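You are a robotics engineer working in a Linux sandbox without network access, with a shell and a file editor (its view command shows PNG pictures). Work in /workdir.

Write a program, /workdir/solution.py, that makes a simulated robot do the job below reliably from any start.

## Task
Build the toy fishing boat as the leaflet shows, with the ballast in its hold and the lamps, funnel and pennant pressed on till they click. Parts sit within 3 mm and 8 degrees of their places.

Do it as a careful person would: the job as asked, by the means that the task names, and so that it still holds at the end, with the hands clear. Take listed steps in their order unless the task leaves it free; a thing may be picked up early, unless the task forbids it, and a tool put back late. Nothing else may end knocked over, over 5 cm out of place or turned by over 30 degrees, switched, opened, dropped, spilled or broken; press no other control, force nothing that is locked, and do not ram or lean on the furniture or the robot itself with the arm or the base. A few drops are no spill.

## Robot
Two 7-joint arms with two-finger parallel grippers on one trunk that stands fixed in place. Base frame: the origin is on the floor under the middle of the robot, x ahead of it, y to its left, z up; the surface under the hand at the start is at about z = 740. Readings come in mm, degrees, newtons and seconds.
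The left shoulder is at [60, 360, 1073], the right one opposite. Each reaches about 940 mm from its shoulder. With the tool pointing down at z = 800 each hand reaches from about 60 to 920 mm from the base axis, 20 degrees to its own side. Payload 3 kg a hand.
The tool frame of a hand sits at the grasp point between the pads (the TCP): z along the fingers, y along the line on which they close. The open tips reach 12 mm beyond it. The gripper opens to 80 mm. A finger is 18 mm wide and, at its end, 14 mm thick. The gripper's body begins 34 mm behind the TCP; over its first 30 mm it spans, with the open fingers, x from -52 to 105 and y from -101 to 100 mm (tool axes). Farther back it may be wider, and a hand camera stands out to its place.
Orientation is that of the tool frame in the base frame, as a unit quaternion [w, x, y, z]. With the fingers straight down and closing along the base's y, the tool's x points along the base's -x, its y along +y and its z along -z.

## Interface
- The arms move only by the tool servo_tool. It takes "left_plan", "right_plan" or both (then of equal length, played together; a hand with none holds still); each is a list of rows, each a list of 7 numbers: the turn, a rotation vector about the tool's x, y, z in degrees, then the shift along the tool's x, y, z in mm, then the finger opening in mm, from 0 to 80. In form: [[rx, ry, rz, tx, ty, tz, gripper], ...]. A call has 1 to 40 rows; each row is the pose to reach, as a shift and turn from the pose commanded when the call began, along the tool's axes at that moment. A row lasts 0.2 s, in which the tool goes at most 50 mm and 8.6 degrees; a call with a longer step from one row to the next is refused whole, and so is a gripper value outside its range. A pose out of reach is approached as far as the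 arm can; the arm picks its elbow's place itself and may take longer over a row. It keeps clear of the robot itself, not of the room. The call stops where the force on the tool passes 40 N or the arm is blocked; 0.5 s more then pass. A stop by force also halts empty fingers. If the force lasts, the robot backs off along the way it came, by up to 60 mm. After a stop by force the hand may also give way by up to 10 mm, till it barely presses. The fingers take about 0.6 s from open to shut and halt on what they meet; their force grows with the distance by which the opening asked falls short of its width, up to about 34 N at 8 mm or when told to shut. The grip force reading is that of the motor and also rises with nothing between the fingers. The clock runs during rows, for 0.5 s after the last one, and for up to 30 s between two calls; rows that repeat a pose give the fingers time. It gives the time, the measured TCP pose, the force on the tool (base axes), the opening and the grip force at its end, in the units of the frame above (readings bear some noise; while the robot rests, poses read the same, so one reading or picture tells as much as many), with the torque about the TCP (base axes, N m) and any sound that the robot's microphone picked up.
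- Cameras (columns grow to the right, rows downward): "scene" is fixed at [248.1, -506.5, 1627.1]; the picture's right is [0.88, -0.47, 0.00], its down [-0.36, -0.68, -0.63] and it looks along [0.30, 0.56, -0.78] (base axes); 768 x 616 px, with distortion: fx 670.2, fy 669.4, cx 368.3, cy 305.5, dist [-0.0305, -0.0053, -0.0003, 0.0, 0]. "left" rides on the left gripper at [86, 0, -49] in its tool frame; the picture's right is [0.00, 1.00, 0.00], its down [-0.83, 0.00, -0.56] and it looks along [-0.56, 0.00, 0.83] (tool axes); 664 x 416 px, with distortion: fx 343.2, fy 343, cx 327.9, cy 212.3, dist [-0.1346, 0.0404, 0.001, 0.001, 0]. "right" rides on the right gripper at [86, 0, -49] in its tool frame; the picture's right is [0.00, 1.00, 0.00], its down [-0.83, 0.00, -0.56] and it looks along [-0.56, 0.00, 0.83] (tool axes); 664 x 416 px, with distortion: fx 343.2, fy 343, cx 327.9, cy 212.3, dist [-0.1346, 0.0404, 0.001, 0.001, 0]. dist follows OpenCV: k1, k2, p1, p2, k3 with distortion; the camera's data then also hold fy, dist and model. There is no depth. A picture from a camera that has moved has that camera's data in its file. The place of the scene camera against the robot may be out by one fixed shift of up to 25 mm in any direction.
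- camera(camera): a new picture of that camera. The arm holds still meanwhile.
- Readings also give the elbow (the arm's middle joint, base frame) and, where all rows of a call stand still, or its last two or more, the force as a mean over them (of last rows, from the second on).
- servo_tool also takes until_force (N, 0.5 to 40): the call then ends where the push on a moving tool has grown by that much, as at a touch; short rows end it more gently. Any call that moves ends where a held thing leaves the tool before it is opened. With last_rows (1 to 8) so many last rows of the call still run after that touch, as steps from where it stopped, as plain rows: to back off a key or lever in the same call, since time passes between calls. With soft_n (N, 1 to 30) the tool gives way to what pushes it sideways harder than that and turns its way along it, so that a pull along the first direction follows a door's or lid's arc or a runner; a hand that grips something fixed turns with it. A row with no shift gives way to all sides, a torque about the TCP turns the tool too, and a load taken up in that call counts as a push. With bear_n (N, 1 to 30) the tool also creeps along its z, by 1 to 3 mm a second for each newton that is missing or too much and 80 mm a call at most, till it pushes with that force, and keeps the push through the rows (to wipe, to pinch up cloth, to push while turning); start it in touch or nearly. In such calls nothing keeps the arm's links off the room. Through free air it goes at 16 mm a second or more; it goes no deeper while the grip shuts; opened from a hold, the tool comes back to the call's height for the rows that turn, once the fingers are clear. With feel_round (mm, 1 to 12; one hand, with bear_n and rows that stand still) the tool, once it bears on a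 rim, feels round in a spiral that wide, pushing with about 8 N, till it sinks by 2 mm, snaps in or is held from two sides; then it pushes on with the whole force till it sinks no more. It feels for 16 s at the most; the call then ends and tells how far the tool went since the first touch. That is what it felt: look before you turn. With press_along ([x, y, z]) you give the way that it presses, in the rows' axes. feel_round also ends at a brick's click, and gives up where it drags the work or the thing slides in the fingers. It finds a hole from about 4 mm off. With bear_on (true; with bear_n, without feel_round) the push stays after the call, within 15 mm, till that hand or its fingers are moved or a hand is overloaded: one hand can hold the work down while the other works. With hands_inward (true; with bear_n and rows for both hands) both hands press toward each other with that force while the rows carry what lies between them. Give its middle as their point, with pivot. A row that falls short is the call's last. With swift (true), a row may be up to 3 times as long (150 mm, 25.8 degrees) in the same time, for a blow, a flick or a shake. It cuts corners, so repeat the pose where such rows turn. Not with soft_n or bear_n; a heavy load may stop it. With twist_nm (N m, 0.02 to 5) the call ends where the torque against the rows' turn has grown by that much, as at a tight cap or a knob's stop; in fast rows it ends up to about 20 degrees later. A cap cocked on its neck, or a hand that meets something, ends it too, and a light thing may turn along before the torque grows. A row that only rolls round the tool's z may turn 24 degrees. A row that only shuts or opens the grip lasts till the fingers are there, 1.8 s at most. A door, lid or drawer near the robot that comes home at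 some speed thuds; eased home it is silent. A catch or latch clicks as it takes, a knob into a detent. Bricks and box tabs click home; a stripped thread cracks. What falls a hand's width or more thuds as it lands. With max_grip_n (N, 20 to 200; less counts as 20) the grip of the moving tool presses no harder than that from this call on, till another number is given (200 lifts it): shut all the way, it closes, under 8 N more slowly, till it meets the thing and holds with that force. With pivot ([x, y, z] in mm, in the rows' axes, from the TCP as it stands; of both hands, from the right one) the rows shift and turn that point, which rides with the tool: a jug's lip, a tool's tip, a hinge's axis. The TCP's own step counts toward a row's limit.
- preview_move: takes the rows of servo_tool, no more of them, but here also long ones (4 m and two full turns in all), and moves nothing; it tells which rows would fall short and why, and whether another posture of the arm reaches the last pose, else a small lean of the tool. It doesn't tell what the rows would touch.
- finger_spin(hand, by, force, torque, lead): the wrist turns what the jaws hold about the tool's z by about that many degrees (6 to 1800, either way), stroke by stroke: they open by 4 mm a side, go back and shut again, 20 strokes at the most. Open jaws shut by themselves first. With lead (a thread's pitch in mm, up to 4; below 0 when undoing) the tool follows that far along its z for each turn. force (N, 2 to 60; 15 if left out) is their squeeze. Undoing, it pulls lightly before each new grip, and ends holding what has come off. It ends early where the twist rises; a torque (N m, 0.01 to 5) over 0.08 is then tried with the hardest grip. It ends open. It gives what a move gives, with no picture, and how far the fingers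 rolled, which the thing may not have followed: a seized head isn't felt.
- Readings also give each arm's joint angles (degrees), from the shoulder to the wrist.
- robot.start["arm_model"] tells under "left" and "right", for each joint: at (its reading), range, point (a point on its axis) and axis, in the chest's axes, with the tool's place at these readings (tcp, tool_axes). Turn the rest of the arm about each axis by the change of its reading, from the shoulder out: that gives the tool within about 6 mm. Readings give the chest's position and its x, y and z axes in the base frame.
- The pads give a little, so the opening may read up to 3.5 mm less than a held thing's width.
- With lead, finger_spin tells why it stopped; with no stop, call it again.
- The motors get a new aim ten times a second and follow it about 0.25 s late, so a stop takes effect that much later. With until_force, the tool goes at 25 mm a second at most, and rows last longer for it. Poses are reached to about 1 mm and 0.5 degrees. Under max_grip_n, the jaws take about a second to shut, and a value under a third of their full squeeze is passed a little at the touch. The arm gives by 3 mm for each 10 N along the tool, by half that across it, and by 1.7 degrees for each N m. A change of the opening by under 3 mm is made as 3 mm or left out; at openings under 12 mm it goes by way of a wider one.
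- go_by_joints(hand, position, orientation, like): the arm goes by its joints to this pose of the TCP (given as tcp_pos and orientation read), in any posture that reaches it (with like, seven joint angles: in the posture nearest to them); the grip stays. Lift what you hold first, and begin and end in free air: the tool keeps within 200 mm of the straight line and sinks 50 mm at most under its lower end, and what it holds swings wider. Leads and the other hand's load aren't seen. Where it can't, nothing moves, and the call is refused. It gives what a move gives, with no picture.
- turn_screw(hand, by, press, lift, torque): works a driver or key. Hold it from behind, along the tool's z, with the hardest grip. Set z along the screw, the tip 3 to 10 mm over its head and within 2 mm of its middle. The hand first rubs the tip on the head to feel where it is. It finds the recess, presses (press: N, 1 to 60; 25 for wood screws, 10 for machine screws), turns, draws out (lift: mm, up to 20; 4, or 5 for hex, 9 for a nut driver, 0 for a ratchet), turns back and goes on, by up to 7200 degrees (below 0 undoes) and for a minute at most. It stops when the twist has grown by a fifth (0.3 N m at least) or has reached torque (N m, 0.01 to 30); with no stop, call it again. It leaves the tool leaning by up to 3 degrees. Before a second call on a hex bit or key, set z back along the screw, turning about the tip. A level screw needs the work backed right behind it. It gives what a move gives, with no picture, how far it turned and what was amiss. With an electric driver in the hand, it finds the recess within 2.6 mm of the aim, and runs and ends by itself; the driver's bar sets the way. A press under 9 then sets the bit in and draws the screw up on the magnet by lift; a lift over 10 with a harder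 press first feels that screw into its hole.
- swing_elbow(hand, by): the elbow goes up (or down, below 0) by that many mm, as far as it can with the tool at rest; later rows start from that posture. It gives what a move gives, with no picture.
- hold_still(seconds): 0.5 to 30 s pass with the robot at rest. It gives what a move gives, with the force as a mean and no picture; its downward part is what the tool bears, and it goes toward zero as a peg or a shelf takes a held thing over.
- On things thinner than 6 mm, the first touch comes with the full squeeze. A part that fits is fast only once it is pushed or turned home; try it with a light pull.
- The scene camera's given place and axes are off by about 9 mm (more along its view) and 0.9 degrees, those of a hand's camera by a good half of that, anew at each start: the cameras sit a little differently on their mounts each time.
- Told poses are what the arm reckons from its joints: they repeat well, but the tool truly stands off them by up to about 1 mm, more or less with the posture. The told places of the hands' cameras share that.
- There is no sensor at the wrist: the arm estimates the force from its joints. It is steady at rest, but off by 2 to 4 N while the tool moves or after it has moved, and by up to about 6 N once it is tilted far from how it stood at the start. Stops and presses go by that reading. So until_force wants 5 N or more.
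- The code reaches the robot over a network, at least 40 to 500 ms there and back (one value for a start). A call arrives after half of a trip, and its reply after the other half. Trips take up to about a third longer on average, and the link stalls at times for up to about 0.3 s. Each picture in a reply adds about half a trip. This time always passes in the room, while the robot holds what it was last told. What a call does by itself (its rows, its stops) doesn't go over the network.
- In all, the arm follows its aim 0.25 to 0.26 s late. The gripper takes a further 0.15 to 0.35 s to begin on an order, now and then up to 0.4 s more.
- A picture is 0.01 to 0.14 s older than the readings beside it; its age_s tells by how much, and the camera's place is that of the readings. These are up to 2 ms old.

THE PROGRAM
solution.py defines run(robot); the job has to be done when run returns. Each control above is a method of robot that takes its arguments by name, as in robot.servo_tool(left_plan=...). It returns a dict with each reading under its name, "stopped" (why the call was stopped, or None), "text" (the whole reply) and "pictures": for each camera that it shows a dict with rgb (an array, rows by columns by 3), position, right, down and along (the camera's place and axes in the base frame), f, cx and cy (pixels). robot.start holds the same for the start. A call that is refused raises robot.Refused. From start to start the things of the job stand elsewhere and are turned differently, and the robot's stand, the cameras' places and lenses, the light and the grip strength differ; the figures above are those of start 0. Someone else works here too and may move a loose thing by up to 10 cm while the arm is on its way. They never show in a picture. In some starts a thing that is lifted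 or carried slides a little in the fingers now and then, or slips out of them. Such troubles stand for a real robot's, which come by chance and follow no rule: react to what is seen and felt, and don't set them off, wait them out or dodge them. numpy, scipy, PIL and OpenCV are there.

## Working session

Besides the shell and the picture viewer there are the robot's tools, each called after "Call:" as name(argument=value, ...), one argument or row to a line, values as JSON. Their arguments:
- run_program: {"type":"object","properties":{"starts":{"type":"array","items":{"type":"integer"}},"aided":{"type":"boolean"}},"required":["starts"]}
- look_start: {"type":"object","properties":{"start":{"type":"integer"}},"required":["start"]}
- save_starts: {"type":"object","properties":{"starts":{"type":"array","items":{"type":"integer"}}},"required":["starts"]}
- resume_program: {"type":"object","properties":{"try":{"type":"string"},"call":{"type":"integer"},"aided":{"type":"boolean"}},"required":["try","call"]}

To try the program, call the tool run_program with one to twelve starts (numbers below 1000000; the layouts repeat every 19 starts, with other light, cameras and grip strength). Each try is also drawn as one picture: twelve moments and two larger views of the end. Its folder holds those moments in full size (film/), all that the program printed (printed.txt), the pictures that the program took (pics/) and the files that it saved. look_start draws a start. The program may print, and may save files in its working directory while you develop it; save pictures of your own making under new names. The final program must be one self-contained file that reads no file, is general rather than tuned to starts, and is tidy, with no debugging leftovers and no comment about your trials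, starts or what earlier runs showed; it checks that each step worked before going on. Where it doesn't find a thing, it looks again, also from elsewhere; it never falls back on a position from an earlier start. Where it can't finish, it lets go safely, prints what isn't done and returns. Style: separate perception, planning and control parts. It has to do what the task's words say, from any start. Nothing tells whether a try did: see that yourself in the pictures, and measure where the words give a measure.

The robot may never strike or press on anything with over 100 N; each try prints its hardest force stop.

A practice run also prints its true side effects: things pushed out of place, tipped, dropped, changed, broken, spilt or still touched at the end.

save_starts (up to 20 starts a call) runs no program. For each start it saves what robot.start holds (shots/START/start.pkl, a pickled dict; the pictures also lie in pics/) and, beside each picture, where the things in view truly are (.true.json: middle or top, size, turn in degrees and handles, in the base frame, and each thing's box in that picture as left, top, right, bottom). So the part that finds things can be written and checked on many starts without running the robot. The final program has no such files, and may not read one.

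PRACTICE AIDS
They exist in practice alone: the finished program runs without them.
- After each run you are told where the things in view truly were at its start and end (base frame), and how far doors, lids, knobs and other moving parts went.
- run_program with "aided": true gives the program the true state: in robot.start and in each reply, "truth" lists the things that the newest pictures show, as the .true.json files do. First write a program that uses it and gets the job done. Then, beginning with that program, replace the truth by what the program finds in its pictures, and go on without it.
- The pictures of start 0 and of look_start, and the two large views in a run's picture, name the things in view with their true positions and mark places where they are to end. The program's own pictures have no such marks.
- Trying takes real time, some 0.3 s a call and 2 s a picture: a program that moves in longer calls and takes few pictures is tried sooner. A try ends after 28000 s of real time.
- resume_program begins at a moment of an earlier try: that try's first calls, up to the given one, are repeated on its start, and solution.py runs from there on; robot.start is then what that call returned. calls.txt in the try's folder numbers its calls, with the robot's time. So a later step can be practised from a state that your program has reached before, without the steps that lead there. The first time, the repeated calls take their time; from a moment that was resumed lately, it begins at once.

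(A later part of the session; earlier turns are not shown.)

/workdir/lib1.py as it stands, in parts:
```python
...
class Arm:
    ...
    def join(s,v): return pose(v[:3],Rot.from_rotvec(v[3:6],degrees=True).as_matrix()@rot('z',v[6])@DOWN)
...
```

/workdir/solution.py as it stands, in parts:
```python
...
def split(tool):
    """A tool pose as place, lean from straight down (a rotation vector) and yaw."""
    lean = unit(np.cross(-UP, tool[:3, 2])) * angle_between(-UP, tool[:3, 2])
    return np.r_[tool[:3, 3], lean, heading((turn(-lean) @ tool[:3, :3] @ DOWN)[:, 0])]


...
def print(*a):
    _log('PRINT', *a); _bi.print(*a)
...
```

```bash
cd /workdir && cat dev/wrap.py dev_common.py lg.sh build.sh; ls runs | tail -8; ls runs/016_start2 runs/016_start5
```

```text
# ---- development wrapper (not part of the final file) ----
import pickle as _pickle, time as _time, traceback as _tb, builtins as _bi
np.set_printoptions(suppress=True, linewidth=220, precision=2)
_S = dict(clock=0, calls=0, truth={}, pics=[], t0=_time.time())
def _log(*a):
    with open('log.txt', 'a') as f: _bi.print(f"{_S['calls']:4d} {_S['clock']:6.1f}", *a, file=f)
def print(*a):
    _log('PRINT', *a); _bi.print(*a)
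def _yt(T): return f"{T[:3,3].round(1)} y{heading(-T[:3,0]):.0f} t{np.degrees(np.arcsin(T[2,0])):.0f}"
_NAMES={'ballast':'ballast weight','lifebuoy':'toy lifebuoy','funnel':'ship funnel','roof':'wheelhouse roof'}
def _err(part, T):
    t = _S['truth'].get(_NAMES.get(part.name, part.name))
    if not t: return ''
    return f"ERR {apply(T, part.shape.middle) - t['centre']} tilt {t['tilt']}/{angle_between(T[:3,2],UP):.0f} yaw {t['yaw']}/{heading(T[:3,0]):.0f}"
class _Robot:
    def __init__(s, r): s.r = r; s.start = r.start; s.Refused = r.Refused
    def __getattr__(s, name):
        def call(**kw):
            try: o = getattr(s.r, name)(**kw)
            except s.r.Refused as e:
                _log('REFUSED', name, e); raise
            _S['calls'] += 1; _S['clock'] = o.get('clock', _S['clock'])
            if name == 'camera':
                _S['truth'] = {t['name']: t for t in o.get('truth') or []}
            else:
                side = kw.get('hand') or ('left' if 'left_plan' in kw else 'right')
                extra = [l[:110] for l in o['text'].split('\n') if not l.startswith(('left_', 'right_', 'chest', 'clock')) and 'joints allow' not in l]
                _log('  ', name[:5], side[0], len(kw.get(side + '_plan', ())), kw.get('until_force', ''), o[side + '_tcp_pos'], 'F', o[side + '_force'], 'w', o[side + '_width'], 'q', np.round(o[side + '_joint angles']).astype(int), 'el', int(o[side + '_elbow'][1]), *extra)
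            return o
        return call
def _hook(owner, name, after):
    f = owner[name] if isinstance(owner, dict) else getattr(owner, name)
    def g(*a, **k):
        t = _time.time(); r = f(*a, **k); m = after(r, *a, **k)
        if m is not None: _log(name, m, f'({_time.time() - t:.1f}s)')
        return r
    owner.__setitem__(name, g) if isinstance(owner, dict) else setattr(owner, name, g)
_G = globals()
_hook(Planner, 'next_move', lambda m, s, p: f"== {p.name} " + (f"{m.side} cost {m.cost:.1f} w{m.grip.width} {_yt(m.pick)} > {_yt(m.put)} final {m.final}" if m else 'NONE'))
_hook(Planner, 'route', lambda r, s, side, a, q, b, *x: f"{side} to {_yt(b)} " + (f"rows {len(r)} top {max(t[2,3] for t in r):.0f}" if r else 'NONE'))
_hook(Scene, 'recognise', lambda r, s, p, v: f"{p.name} {r} {s.loose[p][:3,3]} {_err(p, s.loose[p])}")
_hook(Scene, 'find', lambda r, s, p, v, *a: f"{p.name} {r} " + (f"{s.loose[p][:3,3]} up {s.loose[p][2,2]:.1f}" if r else ''))
_hook(Scene, 'find_fallen', lambda r, s, p, v, *a: f"{p.name} {r} " + (f"{s.loose[p][:3,3]} up {s.loose[p][2,:3]} {_err(p, s.loose[p])}" if r else ''))
_hook(Scene, 'calibrate', lambda r, s, v: f"{r} {s.hull[:3,3]} {heading(s.hull[:3,0]):.2f} " + str([c.error for c in dict.fromkeys(x.camera for x in v)]))
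_hook(Scene, 'track_hull', lambda r, s, v, m=False: f"{r} {s.hull[:3,3]} {heading(s.hull[:3,0]):.2f} " + (str(twist_of(s.fitted[s.mast])) if m else ''))
_hook(Scene, 'check_fitted', lambda r, s, p, T, v: f"{p.name} e{r.edges:.2f} c{r.colours:.2f} off seat {twist_of(inv(s.seat(p)) @ r.pose)} {_err(p, r.pose)}")
_hook(_G, 'find_in_hand', lambda r, p, h, v: f"{p.name} e{r.edges:.2f} c{r.colours:.2f} change {r.pose[:3,3] - h[:3,3]} {turn_of(r.pose @ inv(h))} {_err(p, v.tool @ r.pose)}")
_hook(_G, 'settle', lambda r, sh, g, v, b, c=None, reach=5, lean=0: f"e{r.edges:.2f} c{r.colours:.2f}" if reach == 2 else None)
_h = Builder.height_over_seat
Builder.height_over_seat = staticmethod(lambda arm, move: (_log('over seat', (arm.tool @ move.hold)[:3, 3] - move.goal[:3, 3]), _h(arm, move))[1])
def _looked(v, arm):
    b = _S.get('builder'); sc = b.scene
    _S['pics'].append(dict(call=_S['calls'], side=arm.side, width=arm.width, error=arm.camera.error.copy(), cast=arm.camera.cast, truth=_S['truth'],
        hull=sc.fixed.get(HULL), block=sc.fixed.get(BLOCK), leaflet=sc.fixed.get(LEAFLET), loose={p.name: T for p, T in sc.loose.items()}, fitted={p.name: T for p, T in sc.fitted.items()}))
    return arm.side[0]
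_hook(Arm, 'look', _looked)
_hook(Builder, '__init__', lambda r, s, robot: _S.update(builder=s))
_run = run
def run(robot):
    try: _run(_Robot(robot))
    except Exception:
        print(_tb.format_exc()[-1500:])
    finally:
        _pickle.dump(_S['pics'], open('pics.pkl', 'wb')); print(f"calls {_S['calls']} pictures {len(_S['pics'])} clock {_S['clock']} real {_time.time() - _S['t0']:.0f}")
import os
os.environ['OMP_NUM_THREADS']=os.environ['OPENBLAS_NUM_THREADS']='1'
import sys,pickle,time,json
import numpy as np, cv2
np.set_printoptions(suppress=True,linewidth=220,precision=2)
import glob
def load(n=9):
    src=''.join(open(f).read() for f in sorted(glob.glob('/workdir/src/[0-9]_*.py'))[:n])
    import os; open(f'/workdir/dev/boat{os.getpid()}.tmp','w').write(src); os.replace(f'/workdir/dev/boat{os.getpid()}.tmp','/workdir/dev/boat.py'); sys.dont_write_bytecode=True; sys.path.insert(0,'/workdir/dev'); import boat; return boat
NAMES={'ballast':'ballast weight','lifebuoy':'toy lifebuoy','funnel':'ship funnel','roof':'wheelhouse roof'}
def true_pose(B,part,t):
    c=np.array(t['centre']); 
    if t['tilt']<45: T=B.pose(c,B.rot('z',t['yaw']))
    elif part.name=='pennant':
        R=part.rests[1][:3,:3]; R=B.rot('z',t['yaw']-B.heading(R[:,0]))@R; T=B.pose(c,R)
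    else:
        R=part.rests[1][:3,:3]; R=B.rot('z',t['yaw']-B.heading(R[:,2]))@R; T=B.pose(c,R)
    return T@B.pose(-part.shape.middle)

def views_of(B,S,start,cams=None):
    if cams is None:
        cal=pickle.load(open('/workdir/dev/cal.pkl','rb'))[start]
        cams={'left':B.Camera(cal[1]),'right':B.Camera(cal[2])}
    return [B.View(s['pic'],cams[s['side']],s['o'][s['side']+'_width']) for s in S],cams
def overlay(B,v,items,scale=2,crop=None,pad=15,gam=1.0):
    U=[]
    for shape,T in items:
        e,_=shape.visible_edges(B.apply(np.linalg.inv(T),v.eye)); uv,ok=v.pixels(B.apply(T,e[:,:3]),[]); U.append(uv[ok])
    uv=np.concatenate(U)
    if crop is None and len(uv): crop=(int(max(0,uv[:,0].min()-pad)),int(max(0,uv[:,1].min()-pad)),int(min(664,uv[:,0].max()+pad)),int(min(416,uv[:,1].max()+pad)))
    if crop is None or crop=='all': crop=(0,0,664,416)
    im=(255*(v.rgb[crop[1]:crop[3],crop[0]:crop[2],::-1]/255)**gam).astype(np.uint8)
    im=cv2.resize(im,None,fx=scale,fy=scale,interpolation=cv2.INTER_CUBIC if scale>1 else cv2.INTER_AREA)
    for p in (uv-crop[:2]+.5)*scale-.5: cv2.circle(im,(int(p[0]*16),int(p[1]*16)),12,(255,0,255),-1,cv2.LINE_AA,4)
    return im

class Run:
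    def __init__(s,B,name):
        s.B=B; s.dir=glob.glob(f'/workdir/runs/{name}*')[0]; s.P={p['call']:p for p in pickle.load(open(s.dir+'/pics.pkl','rb'))}; s.K={p.name:p for p in B.kit()}
        s.cams={}; F=[f[:-4] for f in sorted(glob.glob(s.dir+'/pics/*.png'),key=lambda f:int(f.split('/')[-1].split('_')[0])) if '/000_' not in f]; s.F=dict(zip(s.P,F[-len(s.P):]))
        for p in s.P.values(): s.cams[p['side']]=B.Camera(p['error'],p['cast'])
    def view(s,n):
        p=s.P[n]; j=json.load(open(s.F[n]+'.json')); j['rgb']=cv2.imread(s.F[n]+'.png')[...,::-1].copy()
        return s.B.View(j,s.cams[p['side']],p['width']+.6)
    def scene(s,n):
        B=s.B; p=s.P[n]; sc=B.Scene(); sc.fixed={k:p[m] for k,m in((B.HULL,'hull'),(B.BLOCK,'block'),(B.LEAFLET,'leaflet')) if p[m] is not None}
        sc.loose={s.K[k]:T for k,T in p['loose'].items()}; sc.fitted={s.K[k]:T for k,T in p['fitted'].items()}; return sc
#!/bin/bash
# lg.sh RUN [from] [to] [pattern to drop]
f=$(ls -d /workdir/runs/$1*/log.txt | head -1)
awk -v a=${2:-0} -v b=${3:-99999} '$1>=a && $1<=b' $f | grep -v -E "${4:-look [lr]|settle}" | sed -e 's/the force on the tool changed.*/FORCE/' -e 's/ ([0-9.]*s)$//' -e 's/  */ /g' | cut -c1-${W:-170}
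#!/bin/bash
cd /workdir
cat src/[0-9]_*.py > solution.py
[ "$1" = final ] || cat dev/wrap.py >> solution.py
[ -n "$2" ] && cat $2 >> solution.py
python3 -c "import ast;ast.parse(open('/workdir/solution.py').read())" && wc -l solution.py
011_start3
012_start0
013_start3
014_start2
015_start2
016_start0
016_start2
016_start5
runs/016_start2:
calls.txt
film
film.png
log.txt
pics
pics.pkl
printed.txt
solution.py

runs/016_start5:
calls.txt
film
film.png
log.txt
pics
pics.pkl
printed.txt
solution.py
```

```bash
cd /workdir && ./lg.sh 016_start2 0 900 'servo|look [lr]|settle|route|^ *[0-9]+ +[0-9.]+ find ' | cut -c1-175 | head -150
```

```text
 32 69.7 calibrate True [610.04 50.73 798.21] -89.88 [array([ 7.69, 7. , -3.19, 0.36, 0.22, -0.32]), array([ 0.9 , 3.46, -0.65, 0.42, 0.24, 0.06])]
 32 69.7 next_move == ballast right cost 5.5 w5.8 [ 543.4 -237.7 764.5] y93 t-12 > [610.2 -16.3 793.8] y90 t-12 final True
 37 111.2 recognise ballast True [ 542.81 -239.07 739.92] ERR [-0.19 -0.05 -0.08] tilt 0/0 yaw -86.0/94
 39 112.8 recognise ballast True [ 542.74 -239.22 740.41] ERR [-0.25 -0.2 0.41] tilt 0/0 yaw -86.0/94
 44 122.7 find_in_hand ballast e0.77 c0.34 change [-0.59 0.17 -0.12] [-0.06 0.51 0.18] ERR [-0.19 0.16 0.15] tilt 0/1 yaw -90.0/90
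 44 122.7 track_hull True [609.75 49.01 797.77] -89.83 
 49 127.2 find_in_hand ballast e0.76 c0.33 change [0.02 0.02 0.03] [-0.03 0.38 0.07] ERR [ 0.31 0.12 -0.23] tilt 1/1 yaw -90.0/90
 49 127.2 track_hull True [609.77 48.88 797.82] -89.84 
 53 132.3 over seat [-0.1 -0.15 27.81]
 53 132.3 over seat [-0.1 -0.15 27.81]
 55 133.5 find_in_hand ballast e0.78 c0.32 change [-0.02 0.04 0.05] [-0. -0.35 -0.29] ERR [-0.41 -0.4 0.3 ] tilt 1/0 yaw -90.0/91
 55 133.5 track_hull True [609.69 49.02 797.74] -89.85 
 64 143.9 over seat [ 0.79 0.35 27.63]
 64 143.9 over seat [ 0.79 0.35 27.63]
 66 145.1 find_in_hand ballast e0.83 c0.33 change [ 0.01 0.03 -0.02] [-0.03 0.09 -0.11] ERR [-0.48 -0.14 -0.11] tilt 1/0 yaw -90.0/90
 66 145.1 track_hull True [609.77 48.94 797.73] -89.83 
 76 159.8 over seat [ 0.87 0.9 -0.68]
 79 164.1 check_fitted ballast e0.62 c0.00 off seat [ -0.47 1.3 -1.05 -0.28 -1.84 179.58] ERR [ 0.01 -0.57 -0.29] tilt 0/1 yaw -90.0/90
 79 164.1 next_move == starboard lamp right cost 9.3 w14 [426.4 -13. 756.6] y126 t40 > [ 520. -343.7 759.6] y90 t-30 final False
 81 169.1 recognise starboard lamp True [434.51 -23.68 747.29] ERR [-0.3 -0.66 0.29] tilt 91/90 yaw 126.0/-59
 83 170.9 recognise starboard lamp True [434.78 -23.3 747.8 ] ERR [-0.15 -0.38 0.8 ] tilt 91/90 yaw 126.0/-55
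 91 190.8 next_move == starboard lamp right cost 1.3 w14 [ 520.7 -336. 757.1] y-15 t12 > [567.8 42.8 814.9] y165 t12 final True
 93 196.4 recognise starboard lamp True [ 521.3 -342.09 739.94] ERR [ 1.3 -1.09 -0.16] tilt 0/0 yaw -90.0/-90
 95 198.2 recognise starboard lamp True [ 521.76 -342.16 739.99] ERR [ 1.76 -1.16 -0.11] tilt 0/0 yaw -90.0/-90
 101 213.5 find_in_hand starboard lamp e0.64 c0.88 change [-0.57 0.11 -0.18] [-0.02 -0.58 -0.03] ERR [-1.1 0.12 -0.2 ] tilt 0/1 yaw 91.0/90
 101 213.5 track_hull True [610.26 49.57 797.73] -89.80 
 106 217.8 find_in_hand starboard lamp e0.62 c0.88 change [ 0.1 0.01 -0.06] [ 0. 0.35 -0. ] ERR [-1.69 -0.05 -0.07] tilt 1/0 yaw 91.0/90
 106 217.8 track_hull True [610.32 49.58 797.71] -89.77 
 108 221.0 over seat [0.29 0. 8.41]
 108 221.0 over seat [0.29 0. 8.41]
 110 222.2 find_in_hand starboard lamp e0.65 c0.87 change [ 0.04 0.01 -0.04] [0.01 0.12 0. ] ERR [-1.34 -0.75 0.09] tilt 0/0 yaw 91.0/90
 110 222.2 track_hull True [610.32 49.51 797.67] -89.76 
 119 232.1 over seat [-0.41 0.44 7.33]
 119 232.1 over seat [-0.41 0.44 7.33]
 121 233.3 find_in_hand starboard lamp e0.60 c0.88 change [ 0.09 -0.01 -0.03] [0.02 0.23 0.01] ERR [-1.44 -0.76 -0.37] tilt 0/0 yaw 91.0/90
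 121 233.3 track_hull True [610.23 49.49 797.71] -89.77 
 126 239.3 over seat [ 2.21 -0.22 8.23]
 126 239.3 over seat [ 2.21 -0.22 8.23]
 128 240.4 find_in_hand starboard lamp e0.69 c0.88 change [-0.47 -0.03 -0.06] [ 0. -2.67 -0. ] ERR [-1.4 -0.7 -0.15] tilt 0/3 yaw 91.0/90
 128 240.4 track_hull True [610.2 49.42 797.73] -89.76 
 134 247.4 over seat [0.17 0.91 8.15]
 134 247.4 over seat [0.17 0.91 8.15]
 136 248.6 find_in_hand starboard lamp e0.70 c0.88 change [ 0.11 0.04 -0.05] [-0. 0.34 -0.01] ERR [-1.43 -0.3 0.1 ] tilt 3/1 yaw 91.0/90
 136 248.6 track_hull True [610.24 49.5 797.72] -89.77 
 143 257.9 over seat [-1.08 0.43 0.68]
 147 263.6 check_fitted starboard lamp e0.95 c0.90 off seat [ -0. -0.83 -0.45 0.29 0.43 -179.81] ERR [-0.59 -0.62 0.27] tilt 0/0 yaw 91.0/90
 147 263.6 next_move == port lamp left cost 10.7 w20 [462.7 151.4 755.4] y-35 t15 > [450. 399.6 755.7] y4 t15 final False
 151 279.3 recognise port lamp True [458.99 143.74 746.7 ] ERR [ 1.08 1.54 -0.3 ] tilt 91/90 yaw 50.0/84
 153 281.0 recognise port lamp True [459.15 143.77 746.53] ERR [ 1.54 1.33 -0.47] tilt 91/90 yaw 50.0/58
 161 298.1 next_move == port lamp left cost 6.3 w14 [449.9 403.1 756.4] y-86 t-29 > [458.4 399.5 758. ] y-0 t49 final False
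 163 304.6 recognise port lamp True [447.36 390.36 747.04] ERR [-0.43 2.23 0.04] tilt 90/90 yaw -177.0/-173
 165 306.5 recognise port lamp True [447.42 390.37 747.1 ] ERR [-0.1 2.25 0.1 ] tilt 90/90 yaw -177.0/-176
 173 325.7 next_move == port lamp left cost 1.8 w14 [450. 399.3 757.1] y0 t12 > [652.3 43.7 814.8] y-30 t12 final True
 175 329.3 recognise port lamp True [453.65 398.3 740.03] ERR [ 1.65 0.3 -0.07] tilt 0/0 yaw -11.0/-1
 177 330.9 recognise port lamp True [454.15 398.47 740.45] ERR [2.15 0.47 0.35] tilt 0/0 yaw -11.0/-0
 183 344.2 find_in_hand port lamp e0.59 c0.70 change [ 1.77 -0.03 0.04] [-0.01 6.23 -0.02] ERR [0.77 0.67 0.23] tilt 0/6 yaw -40.0/-30
 183 344.2 track_hull True [611.29 51.46 798.15] -89.84 
 187 347.7 find_in_hand port lamp e0.55 c0.70 change [ 0.04 -0.04 -0.04] [ 0. 0.11 -0.01] ERR [0.96 0.72 0.76] tilt 6/0 yaw -40.0/-30
 187 347.7 track_hull True [611.22 51.44 798.07] -89.84 
 188 350.0 over seat [-0.5 0.22 7.2 ]
 188 350.0 over seat [-0.5 0.22 7.2 ]
 190 351.1 find_in_hand port lamp e0.51 c0.70 change [-0. 0. -0.01] [-0.01 -0.08 -0.01] ERR [1.13 1.51 0.25] tilt 6/0 yaw -40.0/-30
 190 351.1 track_hull True [611.24 51.43 797.99] -89.84 
 191 354.4 over seat [-0.44 -0.24 1.37]
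 195 360.3 check_fitted port lamp e0.72 c0.65 off seat [ 0.07 -0.11 0.03 -0.3 0.55 60.03] ERR [1.23 1.42 0.91] tilt 0/1 yaw -41.0/-30
 195 360.3 next_move == hatch cover right cost 0.1 w12 [461.7 57.2 765.5] y-153 t-0 > [611.4 -15.6 815.4] y45 t-0 final True
 200 376.2 recognise hatch cover True [461.3 55.15 739.95] ERR [ 0.29 -0.87 0.45] tilt 0/0 yaw 71.0/72
 202 377.9 recognise hatch cover True [460.97 55.14 739.74] ERR [-0.05 -0.88 0.24] tilt 0/0 yaw 71.0/71
 208 393.5 find_in_hand hatch cover e0.67 c0.79 change [-0.04 0.04 -0.43] [ 0.17 -0.54 -0.24] ERR [ 0.07 -0.46 -0.24] tilt 1/1 yaw -90.0/-90
 208 393.5 track_hull True [610.26 49.22 798.1 ] -89.88 
 210 394.9 find_in_hand hatch cover e0.72 c0.77 change [ 0.19 0.06 -0.22] [0.03 0.12 0.07] ERR [ 0.97 -0.97 0.41] tilt 0/0 yaw -90.0/-90
 210 394.9 track_hull True [610.36 49.2 798.07] -89.89 
 217 403.9 over seat [0.05 0.36 0.24]
 220 407.1 check_fitted hatch cover e0.74 c0.83 off seat [-0.16 -0.13 0.28 -1.57 1.76 0.39] ERR [ 0.68 -0.99 0.84] tilt 0/2 yaw -90.0/-90
 220 407.1 next_move == net drum left cost 1.3 w25 [719.9 221. 761. ] y-153 t0 > [610.2 150.8 821.2] y0 t0 final True
 225 423.7 recognise net drum True [717.69 223.03 740.76] ERR [-0.3 2.03 0.76] tilt 0/0 yaw -64.0/116
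 227 425.4 recognise net drum True [718.02 222.69 740.75] ERR [0.04 1.7 0.75] tilt 0/0 yaw -64.0/116
 233 441.7 find_in_hand net drum e0.75 c0.80 change [ 0.53 -0.09 -0.4 ] [ 0.02 0.09 -0.15] ERR [0.92 0.26 0.49] tilt 0/0 yaw 90.0/-90
 233 441.7 track_hull True [611.21 50.54 797.86] -90.06 
 238 446.0 find_in_hand net drum e0.69 c0.76 change [ 0.12 -0.01 -0.08] [ 0.03 -0. 0.06] ERR [0.49 1.09 0.54] tilt 0/0 yaw 90.0/-90
 238 446.0 track_hull True [611.07 50.61 797.87] -90.03 
 240 450.8 over seat [ 0.42 -0.06 0.09]
 243 454.2 check_fitted net drum e0.67 c0.79 off seat [ 0.12 0.6 0.03 -0.19 -1.81 0.12] ERR [0.78 0.97 0.86] tilt 9/2 yaw 90.0/-90
 243 454.2 next_move == lifebuoy left cost 0.0 w36 [798.6 338.2 753.7] y1 t0 > [611.2 200.6 811.3] y-105 t-0 final True
 245 457.4 recognise lifebuoy True [798.65 337.87 740.67] ERR [0.65 0.87 0.67] tilt 0/0 yaw -75.0/14
 247 459.2 recognise lifebuoy True [798.36 337.85 741.2 ] ERR [0.35 0.85 1.2 ] tilt 0/0 yaw -75.0/12
 253 472.4 find_in_hand lifebuoy e0.89 c0.66 change [-0.14 -0.05 -0.08] [ 0.01 -0.52 0.02] ERR [0.9 0.63 0.7 ] tilt 0/1 yaw -177.0/-90
 253 472.4 track_hull True [611.01 51.48 798.25] -90.03 
 258 476.8 find_in_hand lifebuoy e0.80 c0.64 change [1.17 0.04 0.46] [-0.01 1.09 0.01] ERR [1.1 1.59 1.88] tilt 1/1 yaw -179.0/-90
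 258 476.8 track_hull True [610.87 51.71 798.02] -90.06 
 267 488.9 over seat [0.21 0.25 0.19]
 270 492.4 check_fitted lifebuoy e0.86 c0.91 off seat [ 0.56 0. -0.02 0.15 0.96 -0.19] ERR [0.02 1.06 1.16] tilt 0/1 yaw -179.0/-90
 270 492.4 next_move == deck house right cost 1.8 w52 [379.3 236.8 760.6] y50 t-0 > [610.9 80.7 819.1] y90 t-0 final True
 275 508.3 recognise deck house True [371.68 226.22 739.73] ERR [ 0.66 -0.8 -0.27] tilt 0/0 yaw -130.0/-130
 277 510.0 recognise deck house True [371.55 226.25 739.83] ERR [ 0.55 -0.79 -0.17] tilt 0/0 yaw -130.0/-130
 283 523.3 PRINT deck house: it has slipped out of the fingers
 292 544.6 find_fallen deck house True [440.52 183.96 740.07] up [-0. -0. 1.] ERR [0.52 0.96 0.07] tilt 0/0 yaw -97.0/-97
 292 544.6 next_move == deck house right cost 2.1 w52 [442. 195.9 761.1] y83 t-0 > [610.9 80.7 819.1] y90 t-0 final True
 296 561.0 recognise deck house True [440.11 182.18 739.67] ERR [ 0.11 -0.82 -0.33] tilt 0/0 yaw -97.0/-97
 298 562.6 recognise deck house True [440.01 182.29 739.88] ERR [ 0. -0.74 -0.12] tilt 0/0 yaw -97.0/-97
 303 573.6 find_in_hand deck house e0.98 c0.87 change [-0.07 0.14 -0.17] [-0.12 0.12 -0.08] ERR [ 0.4 -0.26 0.11] tilt 0/0 yaw -90.0/-90
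 303 573.6 track_hull True [610.53 49.87 798.16] -90.13 
 308 577.9 find_in_hand deck house e0.96 c0.85 change [-0. 0.02 0. ] [-0.08 -0.01 -0.01] ERR [ 0.07 -0.05 0.31] tilt 0/0 yaw -90.0/-90
 308 577.9 track_hull True [610.46 49.12 798.06] -90.13 
 312 591.5 over seat [ 0.17 0.63 -1.06]
 315 594.8 check_fitted deck house e0.99 c0.95 off seat [-0.71 -0.14 -1.3 -0.06 0.13 0.06] ERR [ 0.39 -0.21 -0.22] tilt 0/0 yaw -90.0/-90
 315 594.8 next_move == funnel left cost 9.9 w24 [789.3 28.8 760.9] y10 t-0 > [453.4 359.7 761.6] y-80 t0 final False
 320 611.5 recognise funnel True [767.3 21.81 751.18] ERR [ 1.93 0.54 -0.81] tilt 90/90 yaw 11.0/-172
 322 613.3 recognise funnel True [767.04 22.25 752.15] ERR [1.68 0.92 0.17] tilt 90/90 yaw 11.0/180
 331 634.8 next_move == funnel left cost 5.6 w24 [450.6 359.5 756.3] y-80 t46 > [452.8 400.7 768.4] y-150 t-32 final False
 333 638.2 recognise funnel True [444.67 384.25 751.92] ERR [ 1.27 1.59 -0.07] tilt 90/90 yaw -169.0/180
 335 640.1 recognise funnel True [444.81 383.95 751.79] ERR [ 1.38 1.29 -0.19] tilt 90/90 yaw -169.0/162
 343 659.4 next_move == funnel left cost 1.7 w24 [450.2 398.8 764. ] y-165 t-12 > [610.6 91.1 846.1] y-150 t-12 final True
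 346 674.0 go_by l 0 [370.3, 418.8, 1099.9] F [-1.0, -1.0, 0.6] w 38.3 q [ -8 -44 -3 154 -2 71 -9] el 342
 349 682.4 recognise funnel True [455.28 400.43 740.46] ERR [0.29 0.43 0.46] tilt 0/0 yaw 41.0/-3
 349 682.4 next_move == funnel left cost 1.6 w24 [455.3 400.4 764.5] y-168 t-12 > [610.6 91.1 846.1] y-150 t-12 final True
 351 684.6 recognise funnel True [455.52 400.43 740.79] ERR [0.55 0.44 0.79] tilt 0/0 yaw 41.0/-6
 353 686.4 recognise funnel True [455.37 400.22 740.47] ERR [0.43 0.24 0.47] tilt 0/0 yaw 41.0/-9
 360 700.4 find_in_hand funnel e0.79 c0.82 change [-1.02 -0.28 0.17] [ 0.27 -1.84 -0.18] ERR [-0.5 0.99 0.87] tilt 0/2 yaw 64.0/15
 360 700.4 track_hull True [610.09 51.02 797.72] -90.06 
 364 703.8 find_in_hand funnel e0.80 c0.84 change [-0.31 -0.03 0.02] [ 0.06 -0.47 -0.04] ERR [0.38 0.07 0.64] tilt 2/1 yaw 64.0/15
 364 703.8 track_hull True [610.25 51.04 797.78] -90.04 
 365 708.0 over seat [-0.26 -0.33 1.86]
 369 713.6 check_fitted funnel e0.95 c0.31 off seat [ 0.04 0.01 0.57 -1. 0.63 103.17] ERR [-0.31 1.11 1.34] tilt 0/1 yaw 64.0/13
 369 713.6 next_move == wheelhouse left cost 1.4 w42 [614.6 332.6 758.2] y-64 t0 > [610.3 45. 839.8] y-90 t-0 final True
 371 718.0 recognise wheelhouse True [615.06 331.3 739.53] ERR [ 0.07 -0.71 -0.47] tilt 0/0 yaw -64.0/26
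 373 719.7 recognise wheelhouse True [615.46 331.28 740.02] ERR [ 0.44 -0.7 0.02] tilt 0/0 yaw -64.0/26
 378 731.0 find_in_hand wheelhouse e0.70 c0.98 change [-0.82 -0.14 0.02] [ 0.18 -0.29 -0.09] ERR [ 0.25 -1.14 0.48] tilt 1/0 yaw -90.0/0
 378 731.0 track_hull True [610.43 51.3 798.99] -90.08 
 383 735.4 find_in_hand wheelhouse e0.71 c0.97 change [ 0.13 -0.07 0.05] [ 0.23 0.21 -0. ] ERR [ 0.35 -0.39 0.22] tilt 1/0 yaw -90.0/0
 383 735.4 track_hull True [610.52 51.38 798.9 ] -90.06 
 387 742.0 over seat [ 0.59 0.43 32.41]
 387 742.0 over seat [ 0.59 0.43 32.41]
 389 743.6 find_in_hand wheelhouse e0.72 c0.97 change [-0.01 -0.05 0.02] [0.14 0.04 0.03] ERR [-0.27 -0.46 -0.21] tilt 0/0 yaw -90.0/0
 389 743.6 track_hull True [610.49 51.34 798.97] -90.09 
 390 747.3 over seat [ 0.16 0.05 32.51]
 390 747.3 over seat [ 0.16 0.05 32.51]
 392 748.9 find_in_hand wheelhouse e0.73 c0.97 change [-0.01 -0.05 0.02] [0.09 0.04 0.07] ERR [-0.4 -0.23 0.14] tilt 0/0 yaw -90.0/-0
 392 748.9 track_hull True [610.47 51.3 798.84] -90.09 
 401 760.6 over seat [ 0.95 0.27 31.88]
 401 760.6 over seat [ 0.95 0.27 31.88]
 403 762.4 find_in_hand wheelhouse e0.75 c0.97 change [-0. -0.02 0. ] [0.05 0.02 0.01] ERR [-0.02 -0.91 0.4 ] tilt 0/0 yaw -90.0/-0
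 403 762.4 track_hull True [610.44 51.32 798.91] -90.09 
 409 770.8 over seat [ 0.09 0.75 32.26]
 409 770.8 over seat [ 0.09 0.75 32.26]
 411 772.3 find_in_hand wheelhouse e0.75 c0.97 change [-0.02 -0. -0.01] [ 0. -0.04 0.01] ERR [ 0.47 -0.08 0.14] tilt 0/0 yaw -90.0/-0
 411 772.3 track_hull True [610.44 51.44 798.97] -90.10 
 417 781.0 over seat [-2.05 -0.26 32.25]
 417 781.0 over seat [-2.05 -0.26 32.25]
 419 782.6 find_in_hand wheelhouse e0.72 c0.97 change [-0. 0.01 -0. ] [-0.02 0. -0.03] ERR [-0.27 -0.2 0.27] tilt 0/0 yaw -90.0/0
```

```bash
cd /workdir && ./lg.sh 016_start2 384 432 'look [lr]|settle|route|find_in|track_hull' | sed -e 's/ q \[.*el [-0-9]*//' | cut -c1-130; grep -n -i "feel_round\|soft_n" -r runs/*/calls.txt | head -5
```

```text
 384 736.6 servo l 2 [609.9, 44.5, 890.1] F [-1.3, -1.1, -0.2] w 41.8
 385 737.6 servo l 2 [610.5, 43.9, 889.9] F [-1.5, -0.9, 0.1] w 41.8
 386 738.6 servo l 2 [609.9, 44.4, 889.8] F [-1.6, -0.5, 0.6] w 41.8
 387 742.0 servo l 24 7.0 [610.7, 44.7, 874.2] F [-1.7, -0.7, 1.2] w 41.8 stopped in row 14 (left hand): FORCE
 387 742.0 over seat [ 0.59 0.43 32.41]
 387 742.0 over seat [ 0.59 0.43 32.41]
 388 743.6 servo l 5 [610.4, 44.5, 889.4] F [-2.3, 0.2, 0.2] w 41.8
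 390 747.3 servo l 24 7.0 [610.3, 44.5, 874.1] F [-2.1, -0.7, 0.8] w 41.8 stopped in row 14 (left hand): FORCE
 390 747.3 over seat [ 0.16 0.05 32.51]
 390 747.3 over seat [ 0.16 0.05 32.51]
 391 748.9 servo l 5 [610.4, 43.8, 889.3] F [-1.6, -1.1, 1.1] w 41.8
 393 750.1 servo l 2 [610.6, 45.0, 890.2] F [-1.8, -1.4, 1.0] w 41.8
 394 751.1 servo l 2 [610.6, 45.1, 890.1] F [-1.7, -1.3, 1.0] w 41.8
 395 752.1 servo l 2 [610.3, 43.7, 889.9] F [-1.2, -0.5, 1.1] w 41.8
 396 753.1 servo l 2 [610.4, 45.2, 889.8] F [-1.4, -0.6, 1.1] w 41.8
 397 754.1 servo l 2 [611.3, 43.7, 890.1] F [-1.9, -0.4, 1.0] w 41.8
 398 755.1 servo l 2 [611.3, 45.2, 889.9] F [-1.4, -0.3, 1.3] w 41.8
 399 756.0 servo l 2 [611.3, 43.8, 890.0] F [-1.4, -0.6, 0.9] w 41.8
 400 757.0 servo l 2 [612.0, 44.8, 889.9] F [-1.7, -0.7, 0.7] w 41.8
 401 760.6 servo l 24 7.0 [611.4, 44.7, 873.9] F [-1.6, 0.0, 1.0] w 41.8 stopped in row 15 (left hand): FORCE
 401 760.6 over seat [ 0.95 0.27 31.88]
 401 760.6 over seat [ 0.95 0.27 31.88]
 402 762.4 servo l 6 [610.8, 44.2, 890.2] F [-2.4, -0.3, -0.8] w 41.8
 404 763.6 servo l 2 [610.5, 44.5, 889.9] F [-2.0, -0.8, -0.5] w 41.8
 405 764.6 servo l 2 [610.5, 46.1, 889.7] F [-1.6, -0.9, -0.4] w 41.8
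 406 765.6 servo l 2 [609.8, 45.6, 889.7] F [-1.8, -0.5, -0.2] w 41.8
 407 766.6 servo l 2 [610.4, 45.7, 889.3] F [-1.4, -0.3, -0.3] w 41.8
 408 767.6 servo l 2 [610.4, 45.7, 889.5] F [-1.3, -0.5, -0.4] w 41.8
 409 770.8 servo l 24 7.0 [610.4, 45.3, 874.0] F [-1.7, -0.7, 1.2] w 41.8 stopped in row 13 (left hand): FORCE
 409 770.8 over seat [ 0.09 0.75 32.26]
 409 770.8 over seat [ 0.09 0.75 32.26]
 410 772.3 servo l 5 [610.3, 45.6, 890.0] F [-0.9, -0.3, -0.3] w 41.8
 412 773.5 servo l 2 [610.2, 44.3, 889.8] F [-1.3, -0.3, -0.1] w 41.8
 413 774.5 servo l 2 [609.5, 43.5, 889.8] F [-1.4, -0.2, -0.5] w 41.8
 414 775.5 servo l 2 [609.5, 45.1, 889.6] F [-1.2, -0.4, 0.0] w 41.8
 415 776.5 servo l 2 [609.2, 43.6, 889.6] F [-1.4, -0.5, -0.2] w 41.8
 416 777.5 servo l 2 [610.1, 44.5, 890.5] F [-1.0, 0.0, 0.7] w 41.8
 417 781.0 servo l 24 7.0 [608.3, 44.0, 874.1] F [-1.1, 0.1, 0.4] w 41.8 stopped in row 15 (left hand): FORCE
 417 781.0 over seat [-2.05 -0.26 32.25]
 417 781.0 over seat [-2.05 -0.26 32.25]
 418 782.6 servo l 5 [608.5, 44.7, 890.1] F [-1.3, -0.2, 1.7] w 41.8
 420 783.9 servo l 2 [610.6, 44.4, 889.6] F [-1.6, -0.4, 1.8] w 41.8
 421 784.8 servo l 2 [610.3, 43.1, 889.3] F [-0.8, -0.5, 1.3] w 41.8
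 422 785.8 servo l 2 [609.9, 43.8, 890.5] F [-0.2, -0.2, 1.4] w 41.8
 423 786.8 servo l 2 [610.4, 43.0, 890.2] F [-0.3, -0.1, 1.4] w 41.8
 424 787.8 servo l 2 [610.5, 44.3, 890.3] F [-0.5, -0.3, 1.4] w 41.8
 425 793.2 servo l 24 7.0 [610.6, 42.7, 853.9] F [-0.5, -0.7, 1.1] w 41.8
 426 796.6 servo l 13 7.0 [610.7, 42.7, 840.1] F [-1.5, -0.5, 0.4] w 41.8 stopped in row 13 (left hand): FORCE
 426 796.6 over seat [ 0.32 -1.87 -1.79]
 427 797.8 servo l 2 [610.7, 42.8, 840.0] F [-1.4, -0.5, 0.5] w 56.8
 428 799.6 servo l 6 [610.6, 42.9, 894.7] F [-0.6, -1.5, -0.5] w 56.8
 429 799.6 check_fitted wheelhouse e0.81 c0.97 off seat [ 2.04 0.26 -2.64 -0.03 -0.14 90.45] ERR [-0.23 -0.41 -0.56] tilt 0/0 yaw 
 429 799.6 next_move == roof left cost 0.0 w50 [694.9 421.1 753.7] y-89 t0 > [610.6 45.7 862.6] y-90 t-0 final True
 430 803.9 servo l 16 [694.4, 420.3, 859.2] F [-1.3, -0.8, -0.5] w 63.8
 431 803.9 recognise roof True [694.21 419.22 739. ] ERR [ 0.22 -0.78 -0.5 ] tilt 0/0 yaw -89.0/1
 432 805.5 servo l 4 [693.7, 418.0, 787.2] F [-0.8, 0.2, 0.9] w 63.8
```

```bash
cd /workdir && ./lg.sh 016_start2 420 900 'look [lr]|settle|route|^ *[0-9]+ +[0-9.]+ find |servo . [0-9]+ +\[' | sed -e 's/ q \[.*el [-0-9]*//' | grep -v -E "find_in_hand|track_hull" | uniq | cut -c1-150
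```

```text
 425 793.2 servo l 24 7.0 [610.6, 42.7, 853.9] F [-0.5, -0.7, 1.1] w 41.8
 426 796.6 servo l 13 7.0 [610.7, 42.7, 840.1] F [-1.5, -0.5, 0.4] w 41.8 stopped in row 13 (left hand): FORCE
 426 796.6 over seat [ 0.32 -1.87 -1.79]
 429 799.6 check_fitted wheelhouse e0.81 c0.97 off seat [ 2.04 0.26 -2.64 -0.03 -0.14 90.45] ERR [-0.23 -0.41 -0.56] tilt 0/0 yaw -90.0/0
 429 799.6 next_move == roof left cost 0.0 w50 [694.9 421.1 753.7] y-89 t0 > [610.6 45.7 862.6] y-90 t-0 final True
 431 803.9 recognise roof True [694.21 419.22 739. ] ERR [ 0.22 -0.78 -0.5 ] tilt 0/0 yaw -89.0/1
 433 805.5 recognise roof True [694.48 419.34 739.34] ERR [ 0.48 -0.66 -0.16] tilt 0/0 yaw -89.0/1
 435 810.2 servo l 14 7.0 [694.2, 417.2, 753.5] F [-2.0, -0.6, -0.1] w 63.8
 442 823.8 servo l 19 7.0 [610.6, 44.9, 869.1] F [-1.0, -1.7, 1.6] w 49.6 stopped in row 13 (left hand): FORCE
 442 823.8 over seat [0.34 0. 6.16]
 445 828.7 servo l 19 7.0 [610.3, 44.9, 869.1] F [-1.0, -1.3, 0.6] w 49.6 stopped in row 13 (left hand): FORCE
 445 828.7 over seat [-0.19 -0.08 6.1 ]
 454 839.9 servo l 19 7.0 [611.5, 44.2, 869.2] F [-1.0, -1.0, 0.9] w 49.6 stopped in row 14 (left hand): FORCE
 454 839.9 over seat [ 1.09 -0.39 6.07]
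 459 846.9 servo l 19 7.0 [610.0, 45.1, 869.1] F [-1.2, -0.9, 0.2] w 49.6 stopped in row 13 (left hand): FORCE
 459 846.9 over seat [-0.43 0.18 6.1 ]
 470 860.1 servo l 19 7.0 [608.8, 44.7, 869.2] F [-1.0, -0.2, 0.6] w 49.6 stopped in row 14 (left hand): FORCE
 470 860.1 over seat [-1.16 -0.37 6.22]
 481 872.9 servo l 19 7.0 [610.3, 44.3, 869.4] F [-1.2, -1.3, 1.2] w 49.6 stopped in row 13 (left hand): FORCE
 481 872.9 over seat [ 0.12 -0.8 6.39]
 491 885.1 servo l 19 7.0 [611.5, 45.1, 869.2] F [-0.8, 0.0, 1.0] w 49.6 stopped in row 14 (left hand): FORCE
 491 885.1 over seat [1.04 0.39 6.21]
 501 897.0 servo l 19 7.0 [609.8, 45.5, 869.1] F [-1.9, -1.3, 1.7] w 49.6 stopped in row 13 (left hand): FORCE
 501 897.0 over seat [-0.48 0.59 5.81]
 509 907.6 servo l 19 7.0 [609.1, 45.5, 869.0] F [-0.3, -0.6, -0.1] w 49.6 stopped in row 14 (left hand): FORCE
 509 907.6 over seat [-1.26 0.81 5.86]
 518 919.1 servo l 19 7.0 [609.1, 44.5, 869.1] F [-1.0, -1.7, 1.4] w 49.6 stopped in row 15 (left hand): FORCE
 518 919.1 over seat [-1.5 -0.68 5.82]
 526 930.5 servo l 19 7.0 [609.9, 42.6, 861.0] F [0.7, -2.0, 4.7] w 49.6
 526 930.5 over seat [-0.43 -2.44 -2.17]
 529 934.1 check_fitted roof e0.86 c0.96 off seat [ 1.07 -0.61 -2.46 0.27 0.73 90.14] ERR [ 0.09 -0.29 0.03] tilt 0/1 yaw -90.0/0
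 529 934.1 next_move == roof lamp right cost 6.5 w14 [ 678.9 -251.2 756.3] y-135 t46 > [ 590. -306.8 758. ] y90 t-32 final False
 533 949.6 recognise roof lamp True [ 685.61 -244.49 746.87] ERR [-0.72 -2.14 -0.13] tilt 91/90 yaw -138.0/-157
 535 951.3 recognise roof lamp True [ 685.57 -244.59 746.81] ERR [-0.75 -2.26 -0.19] tilt 91/90 yaw -138.0/-149
 537 956.0 servo r 14 7.0 [675.0, -253.6, 756.7] F [1.5, 0.9, 2.5] w 27.5
 542 971.9 servo r 14 5 [589.4, -305.6, 758.0] F [1.1, 2.5, 1.1] w 13.0 stopped in row 13 (right hand): FORCE
 544 975.1 next_move == roof lamp right cost 1.1 w14 [ 590.2 -298.2 755.5] y-180 t-0 > [610.7 46. 873.5] y-165 t-0 final True
 546 980.4 recognise roof lamp True [ 589.99 -302.38 740.11] ERR [-0.01 -0.38 0.01] tilt 0/0 yaw -87.0/-89
 548 982.1 recognise roof lamp True [ 589.93 -302.31 740.43] ERR [-0.07 -0.32 0.33] tilt 0/0 yaw -87.0/-91
 552 988.7 servo r 13 7.0 [589.1, -301.3, 757.2] F [2.3, 0.0, -0.1] w 28.1
 568 1009.6 servo r 13 7.0 [612.5, 44.8, 881.5] F [2.1, 1.0, 0.9] w 13.0 stopped in row 8 (right hand): FORCE
 568 1009.6 over seat [0.91 0.27 8.09]
 571 1013.2 servo r 13 7.0 [611.8, 45.2, 881.7] F [2.2, 0.7, 2.1] w 13.0 stopped in row 7 (right hand): FORCE
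 571 1013.2 over seat [0.52 0.93 8.2 ]
 579 1022.0 servo r 13 7.0 [613.0, 44.9, 881.6] F [2.8, 2.2, 0.9] w 13.0 stopped in row 8 (right hand): FORCE
 579 1022.0 over seat [1.32 0.33 8.01]
 587 1030.7 servo r 13 7.0 [611.7, 45.4, 881.5] F [1.2, 1.0, 2.0] w 13.0 stopped in row 8 (right hand): FORCE
 587 1030.7 over seat [0.33 0.95 7.81]
 594 1038.2 servo r 13 7.0 [610.2, 44.5, 880.6] F [1.7, 1.7, 2.9] w 13.0 stopped in row 7 (right hand): FORCE
 594 1038.2 over seat [-1.76 -0.09 7.15]
 604 1048.6 servo r 13 7.0 [611.4, 44.0, 881.8] F [1.8, 0.6, 0.9] w 13.0 stopped in row 7 (right hand): FORCE
 604 1048.6 over seat [-0.5 -0.72 8.37]
 615 1060.0 servo r 13 7.0 [612.7, 45.5, 881.4] F [2.8, 0.4, 1.4] w 13.0 stopped in row 7 (right hand): FORCE
 615 1060.0 over seat [1.08 0.99 7.86]
 623 1068.4 servo r 13 7.0 [611.4, 46.3, 881.6] F [1.8, 0.0, 0.6] w 13.0 stopped in row 7 (right hand): FORCE
 623 1068.4 over seat [-0.31 1.72 8.1 ]
 631 1078.0 servo r 13 7.0 [610.0, 44.6, 874.1] F [1.6, 0.9, 1.1] w 13.0 stopped in row 11 (right hand): FORCE
 631 1078.0 over seat [-1.79 0.14 0.49]
 632 1080.5 servo r 13 16 [610.0, 44.8, 874.0] F [-1.0, -2.5, 4.6] w 13.0 stopped in row 10 (right hand): FORCE
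 633 1083.3 servo r 13 22 [609.8, 44.8, 872.8] F [0.7, -3.8, 3.4] w 13.0 heard: snap stopped in row 11 (right hand): FORCE
 636 1087.1 check_fitted roof lamp e0.83 c0.90 off seat [-0.01 -1. -0.68 -0.33 0.31 14.73] ERR [-0.93 -1.67 -0.88] tilt 0/0 yaw -70.0/-75
 636 1087.1 next_move == mast right cost 0.0 w12 [ 724.7 -177.2 840.7] y24 t0 > [611.3 -74.6 869.2] y-45 t-0 final True
 639 1094.5 recognise mast True [ 723.69 -178.66 747.69] ERR [ 0.69 -0.32 -0.31] tilt 0/0 yaw -103.0/-8
 641 1096.7 recognise mast True [ 726.67 -176.74 747.18] ERR [ 1.95 0.43 -0.85] tilt 0/2 yaw -103.0/-6
 643 1101.3 servo r 14 7.0 [723.7, -176.6, 840.2] F [2.9, 0.8, 0.1] w 24.9
 654 1119.4 servo r 22 7.0 [610.7, -73.9, 863.7] F [1.6, 1.8, 0.3] w 11.3
 654 1119.4 over seat [ 0.05 0.07 -5.21]
 657 1122.4 check_fitted mast e0.74 c0.83 off seat [-0.81 -0.08 -5.41 0.61 -0.39 15.29] ERR [-0.42 0.01 1.55] tilt 0/1 yaw -172.0/-74
 657 1122.4 next_move == lookout tub right cost 0.0 w24 [ 761.9 -268.5 753.5] y-31 t-0 > [610. -72.6 880.3] y-44 t-1 final True
 657 1122.4 PRINT lookout tub: there is no free way
 657 1122.4 PRINT Not done: the whole boat (there is no free way)
 657 1122.4 PRINT calls 657 pictures 122 clock 1122.4 real 776
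```

```bash
cd /workdir && cat > dev/feel_test.py <<'EOF'
import numpy as np
from scipy.spatial.transform import Rotation
def run(robot):
    s=robot.start
    side='left' if s['left_width']<60 and s['left_grip_force']>5 else 'right'
    w,x,y,z=s[side+'_orientation']; R=Rotation.from_quat([x,y,z,w]).as_matrix()
    print(side,s[side+'_tcp_pos'],s[side+'_force'],s['clock'])
    o=robot.servo_tool(**{side+'_plan':[[0,0,0,0,0,0,0]]*2},bear_n=9,feel_round=3,press_along=(-R[2]).tolist())
    print('\n'.join(l for l in o['text'].split('\n') if l.startswith((side+'_tcp',side+'_force',side+'_w',side+'_or','clock')) or not l.startswith(('left_','right_','chest'))))
    robot.camera(camera=side)
EOF
cp dev/feel_test.py solution.py
```

```text
(no output)
```

Call:
resume_program(
  try="016_start2",
  call=53,
)

```text
start 2: the program ran to its end; ended at 137 s after 2 calls; force stops 0; side effects: tb ballast is still touched; picture: runs/017_start2/film.png
truly, at the start (base frame, mm): ballast weight middle [543.0, -239.0, 750.0], turned -86.0 degrees; hatch cover middle [461.0, 56.0, 751.0], turned 71.0 degrees; deck house middle [371.0, 227.0, 752.0], turned -130.0 degrees; wheelhouse middle [615.0, 332.0, 753.0], turned -64.0 degrees; wheelhouse roof middle [694.0, 420.0, 744.0], turned -89.0 degrees; net drum middle [718.0, 221.0, 755.0], turned -64.0 degrees; toy lifebuoy middle [798.0, 337.0, 745.0], turned -75.0 degrees; mast middle [723.0, -178.0, 809.0], turned -103.0 degrees; lookout tub middle [761.0, -269.0, 747.0], turned -169.0 degrees; roof lamp middle [679.0, -249.0, 747.0], turned -138.0 degrees; port lamp middle [464.0, 150.0, 747.0], turned 50.0 degrees; starboard lamp middle [429.0, -15.0, 747.0], turned 126.0 degrees; ship funnel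 middle [784.0, 25.0, 752.0], turned 11.0 degrees; toy hull middle [610.0, 50.0, 809.0], turned -90.0 degrees; mast block middle [723.0, -178.0, 754.0], turned -103.0 degrees
truly, at the end (base frame, mm): ballast weight middle [611.0, -17.0, 779.0], turned -90.0 degrees; hatch cover middle [461.0, 56.0, 751.0], turned 71.0 degrees; deck house middle [371.0, 227.0, 752.0], turned -130.0 degrees; wheelhouse middle [615.0, 332.0, 753.0], turned -64.0 degrees; wheelhouse roof middle [694.0, 420.0, 744.0], turned -89.0 degrees; net drum middle [718.0, 221.0, 755.0], turned -64.0 degrees; toy lifebuoy middle [798.0, 337.0, 745.0], turned -75.0 degrees; mast middle [723.0, -178.0, 809.0], turned -103.0 degrees; lookout tub middle [761.0, -269.0, 747.0], turned -169.0 degrees; roof lamp middle [679.0, -249.0, 747.0], turned -138.0 degrees; port lamp middle [464.0, 150.0, 747.0], turned 50.0 degrees; starboard lamp middle [429.0, -15.0, 747.0], turned 126.0 degrees; ship funnel middle [784.0, 25.0, 752.0], turned 11.0 degrees; pennant middle [450.0, -194.0, 745.0], turned 27.0 degrees; toy hull middle [610.0, 50.0, 809.0], turned -90.0 degrees; mast block middle [723.0, -178.0, 754.0], turned -103.0 degrees
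right [609.1, -18.1, 821.2] [1.1, 3.4, 0.5] 132.3
clock: 137.2
right_tcp_pos: [610.1, -16.9, 792.7]
right_orientation: [-0.079, 0.703, -0.702, -0.081]
right_force: [0.4, 1.0, 0.9]
right_width: 5.5
right joints allow a turn about the tool's z of: [220.0, -180.0]
the right tool went since the first touch: [1.0, 1.2, -28.3]
stopped in row 2 (right hand): it sank and bears again, or is held from two sides; the commanded pose is now the measured one
```

Call:
resume_program(
  try="016_start2",
  call=108,
)

```text
start 2: the program ran to its end; ended at 225 s after 2 calls; force stops 0; side effects: tb starboard is still touched; picture: runs/018_start2/film.png
truly, at the start (base frame, mm): ballast weight middle [543.0, -239.0, 750.0], turned -86.0 degrees; hatch cover middle [461.0, 56.0, 751.0], turned 71.0 degrees; deck house middle [371.0, 227.0, 752.0], turned -130.0 degrees; wheelhouse middle [615.0, 332.0, 753.0], turned -64.0 degrees; wheelhouse roof middle [694.0, 420.0, 744.0], turned -89.0 degrees; net drum middle [718.0, 221.0, 755.0], turned -64.0 degrees; toy lifebuoy middle [798.0, 337.0, 745.0], turned -75.0 degrees; mast middle [723.0, -178.0, 809.0], turned -103.0 degrees; lookout tub middle [761.0, -269.0, 747.0], turned -169.0 degrees; roof lamp middle [679.0, -249.0, 747.0], turned -138.0 degrees; port lamp middle [464.0, 150.0, 747.0], turned 50.0 degrees; starboard lamp middle [429.0, -15.0, 747.0], turned 126.0 degrees; ship funnel middle [784.0, 25.0, 752.0], turned 11.0 degrees; toy hull middle [610.0, 50.0, 809.0], turned -90.0 degrees; mast block middle [723.0, -178.0, 754.0], turned -103.0 degrees
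truly, at the end (base frame, mm): ballast weight middle [611.0, -17.0, 779.0], turned -90.0 degrees; hatch cover middle [461.0, 56.0, 751.0], turned 71.0 degrees; deck house middle [371.0, 227.0, 752.0], turned -130.0 degrees; wheelhouse middle [615.0, 332.0, 753.0], turned -64.0 degrees; wheelhouse roof middle [694.0, 420.0, 744.0], turned -89.0 degrees; net drum middle [718.0, 221.0, 755.0], turned -64.0 degrees; toy lifebuoy middle [798.0, 337.0, 745.0], turned -75.0 degrees; mast middle [723.0, -178.0, 809.0], turned -103.0 degrees; lookout tub middle [761.0, -269.0, 747.0], turned -169.0 degrees; roof lamp middle [679.0, -249.0, 747.0], turned -138.0 degrees; port lamp middle [464.0, 150.0, 747.0], turned 50.0 degrees; starboard lamp middle [569.0, 44.0, 808.0], turned 91.0 degrees; ship funnel middle [784.0, 25.0, 752.0], turned 11.0 degrees; toy hull middle [611.0, 50.0, 809.0], turned -90.0 degrees; mast block middle [723.0, -178.0, 754.0], turned -103.0 degrees; leaflet middle [929.0, 50.0, 873.0], turned -90.0 degrees
right [567.3, 44.1, 823.3] [2.1, 0.0, 1.7] 221.0
clock: 224.4
right_tcp_pos: [566.3, 45.0, 815.6]
right_orientation: [0.01, 0.986, -0.127, 0.105]
right_force: [1.9, 1.0, 1.5]
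right_width: 13.0
right joints allow a turn about the tool's z of: [280.0, -120.0]
the right tool went since the first touch: [-0.9, 0.6, -7.5]
stopped in row 2 (right hand): it sank and bears again, or is held from two sides; the commanded pose is now the measured one
```

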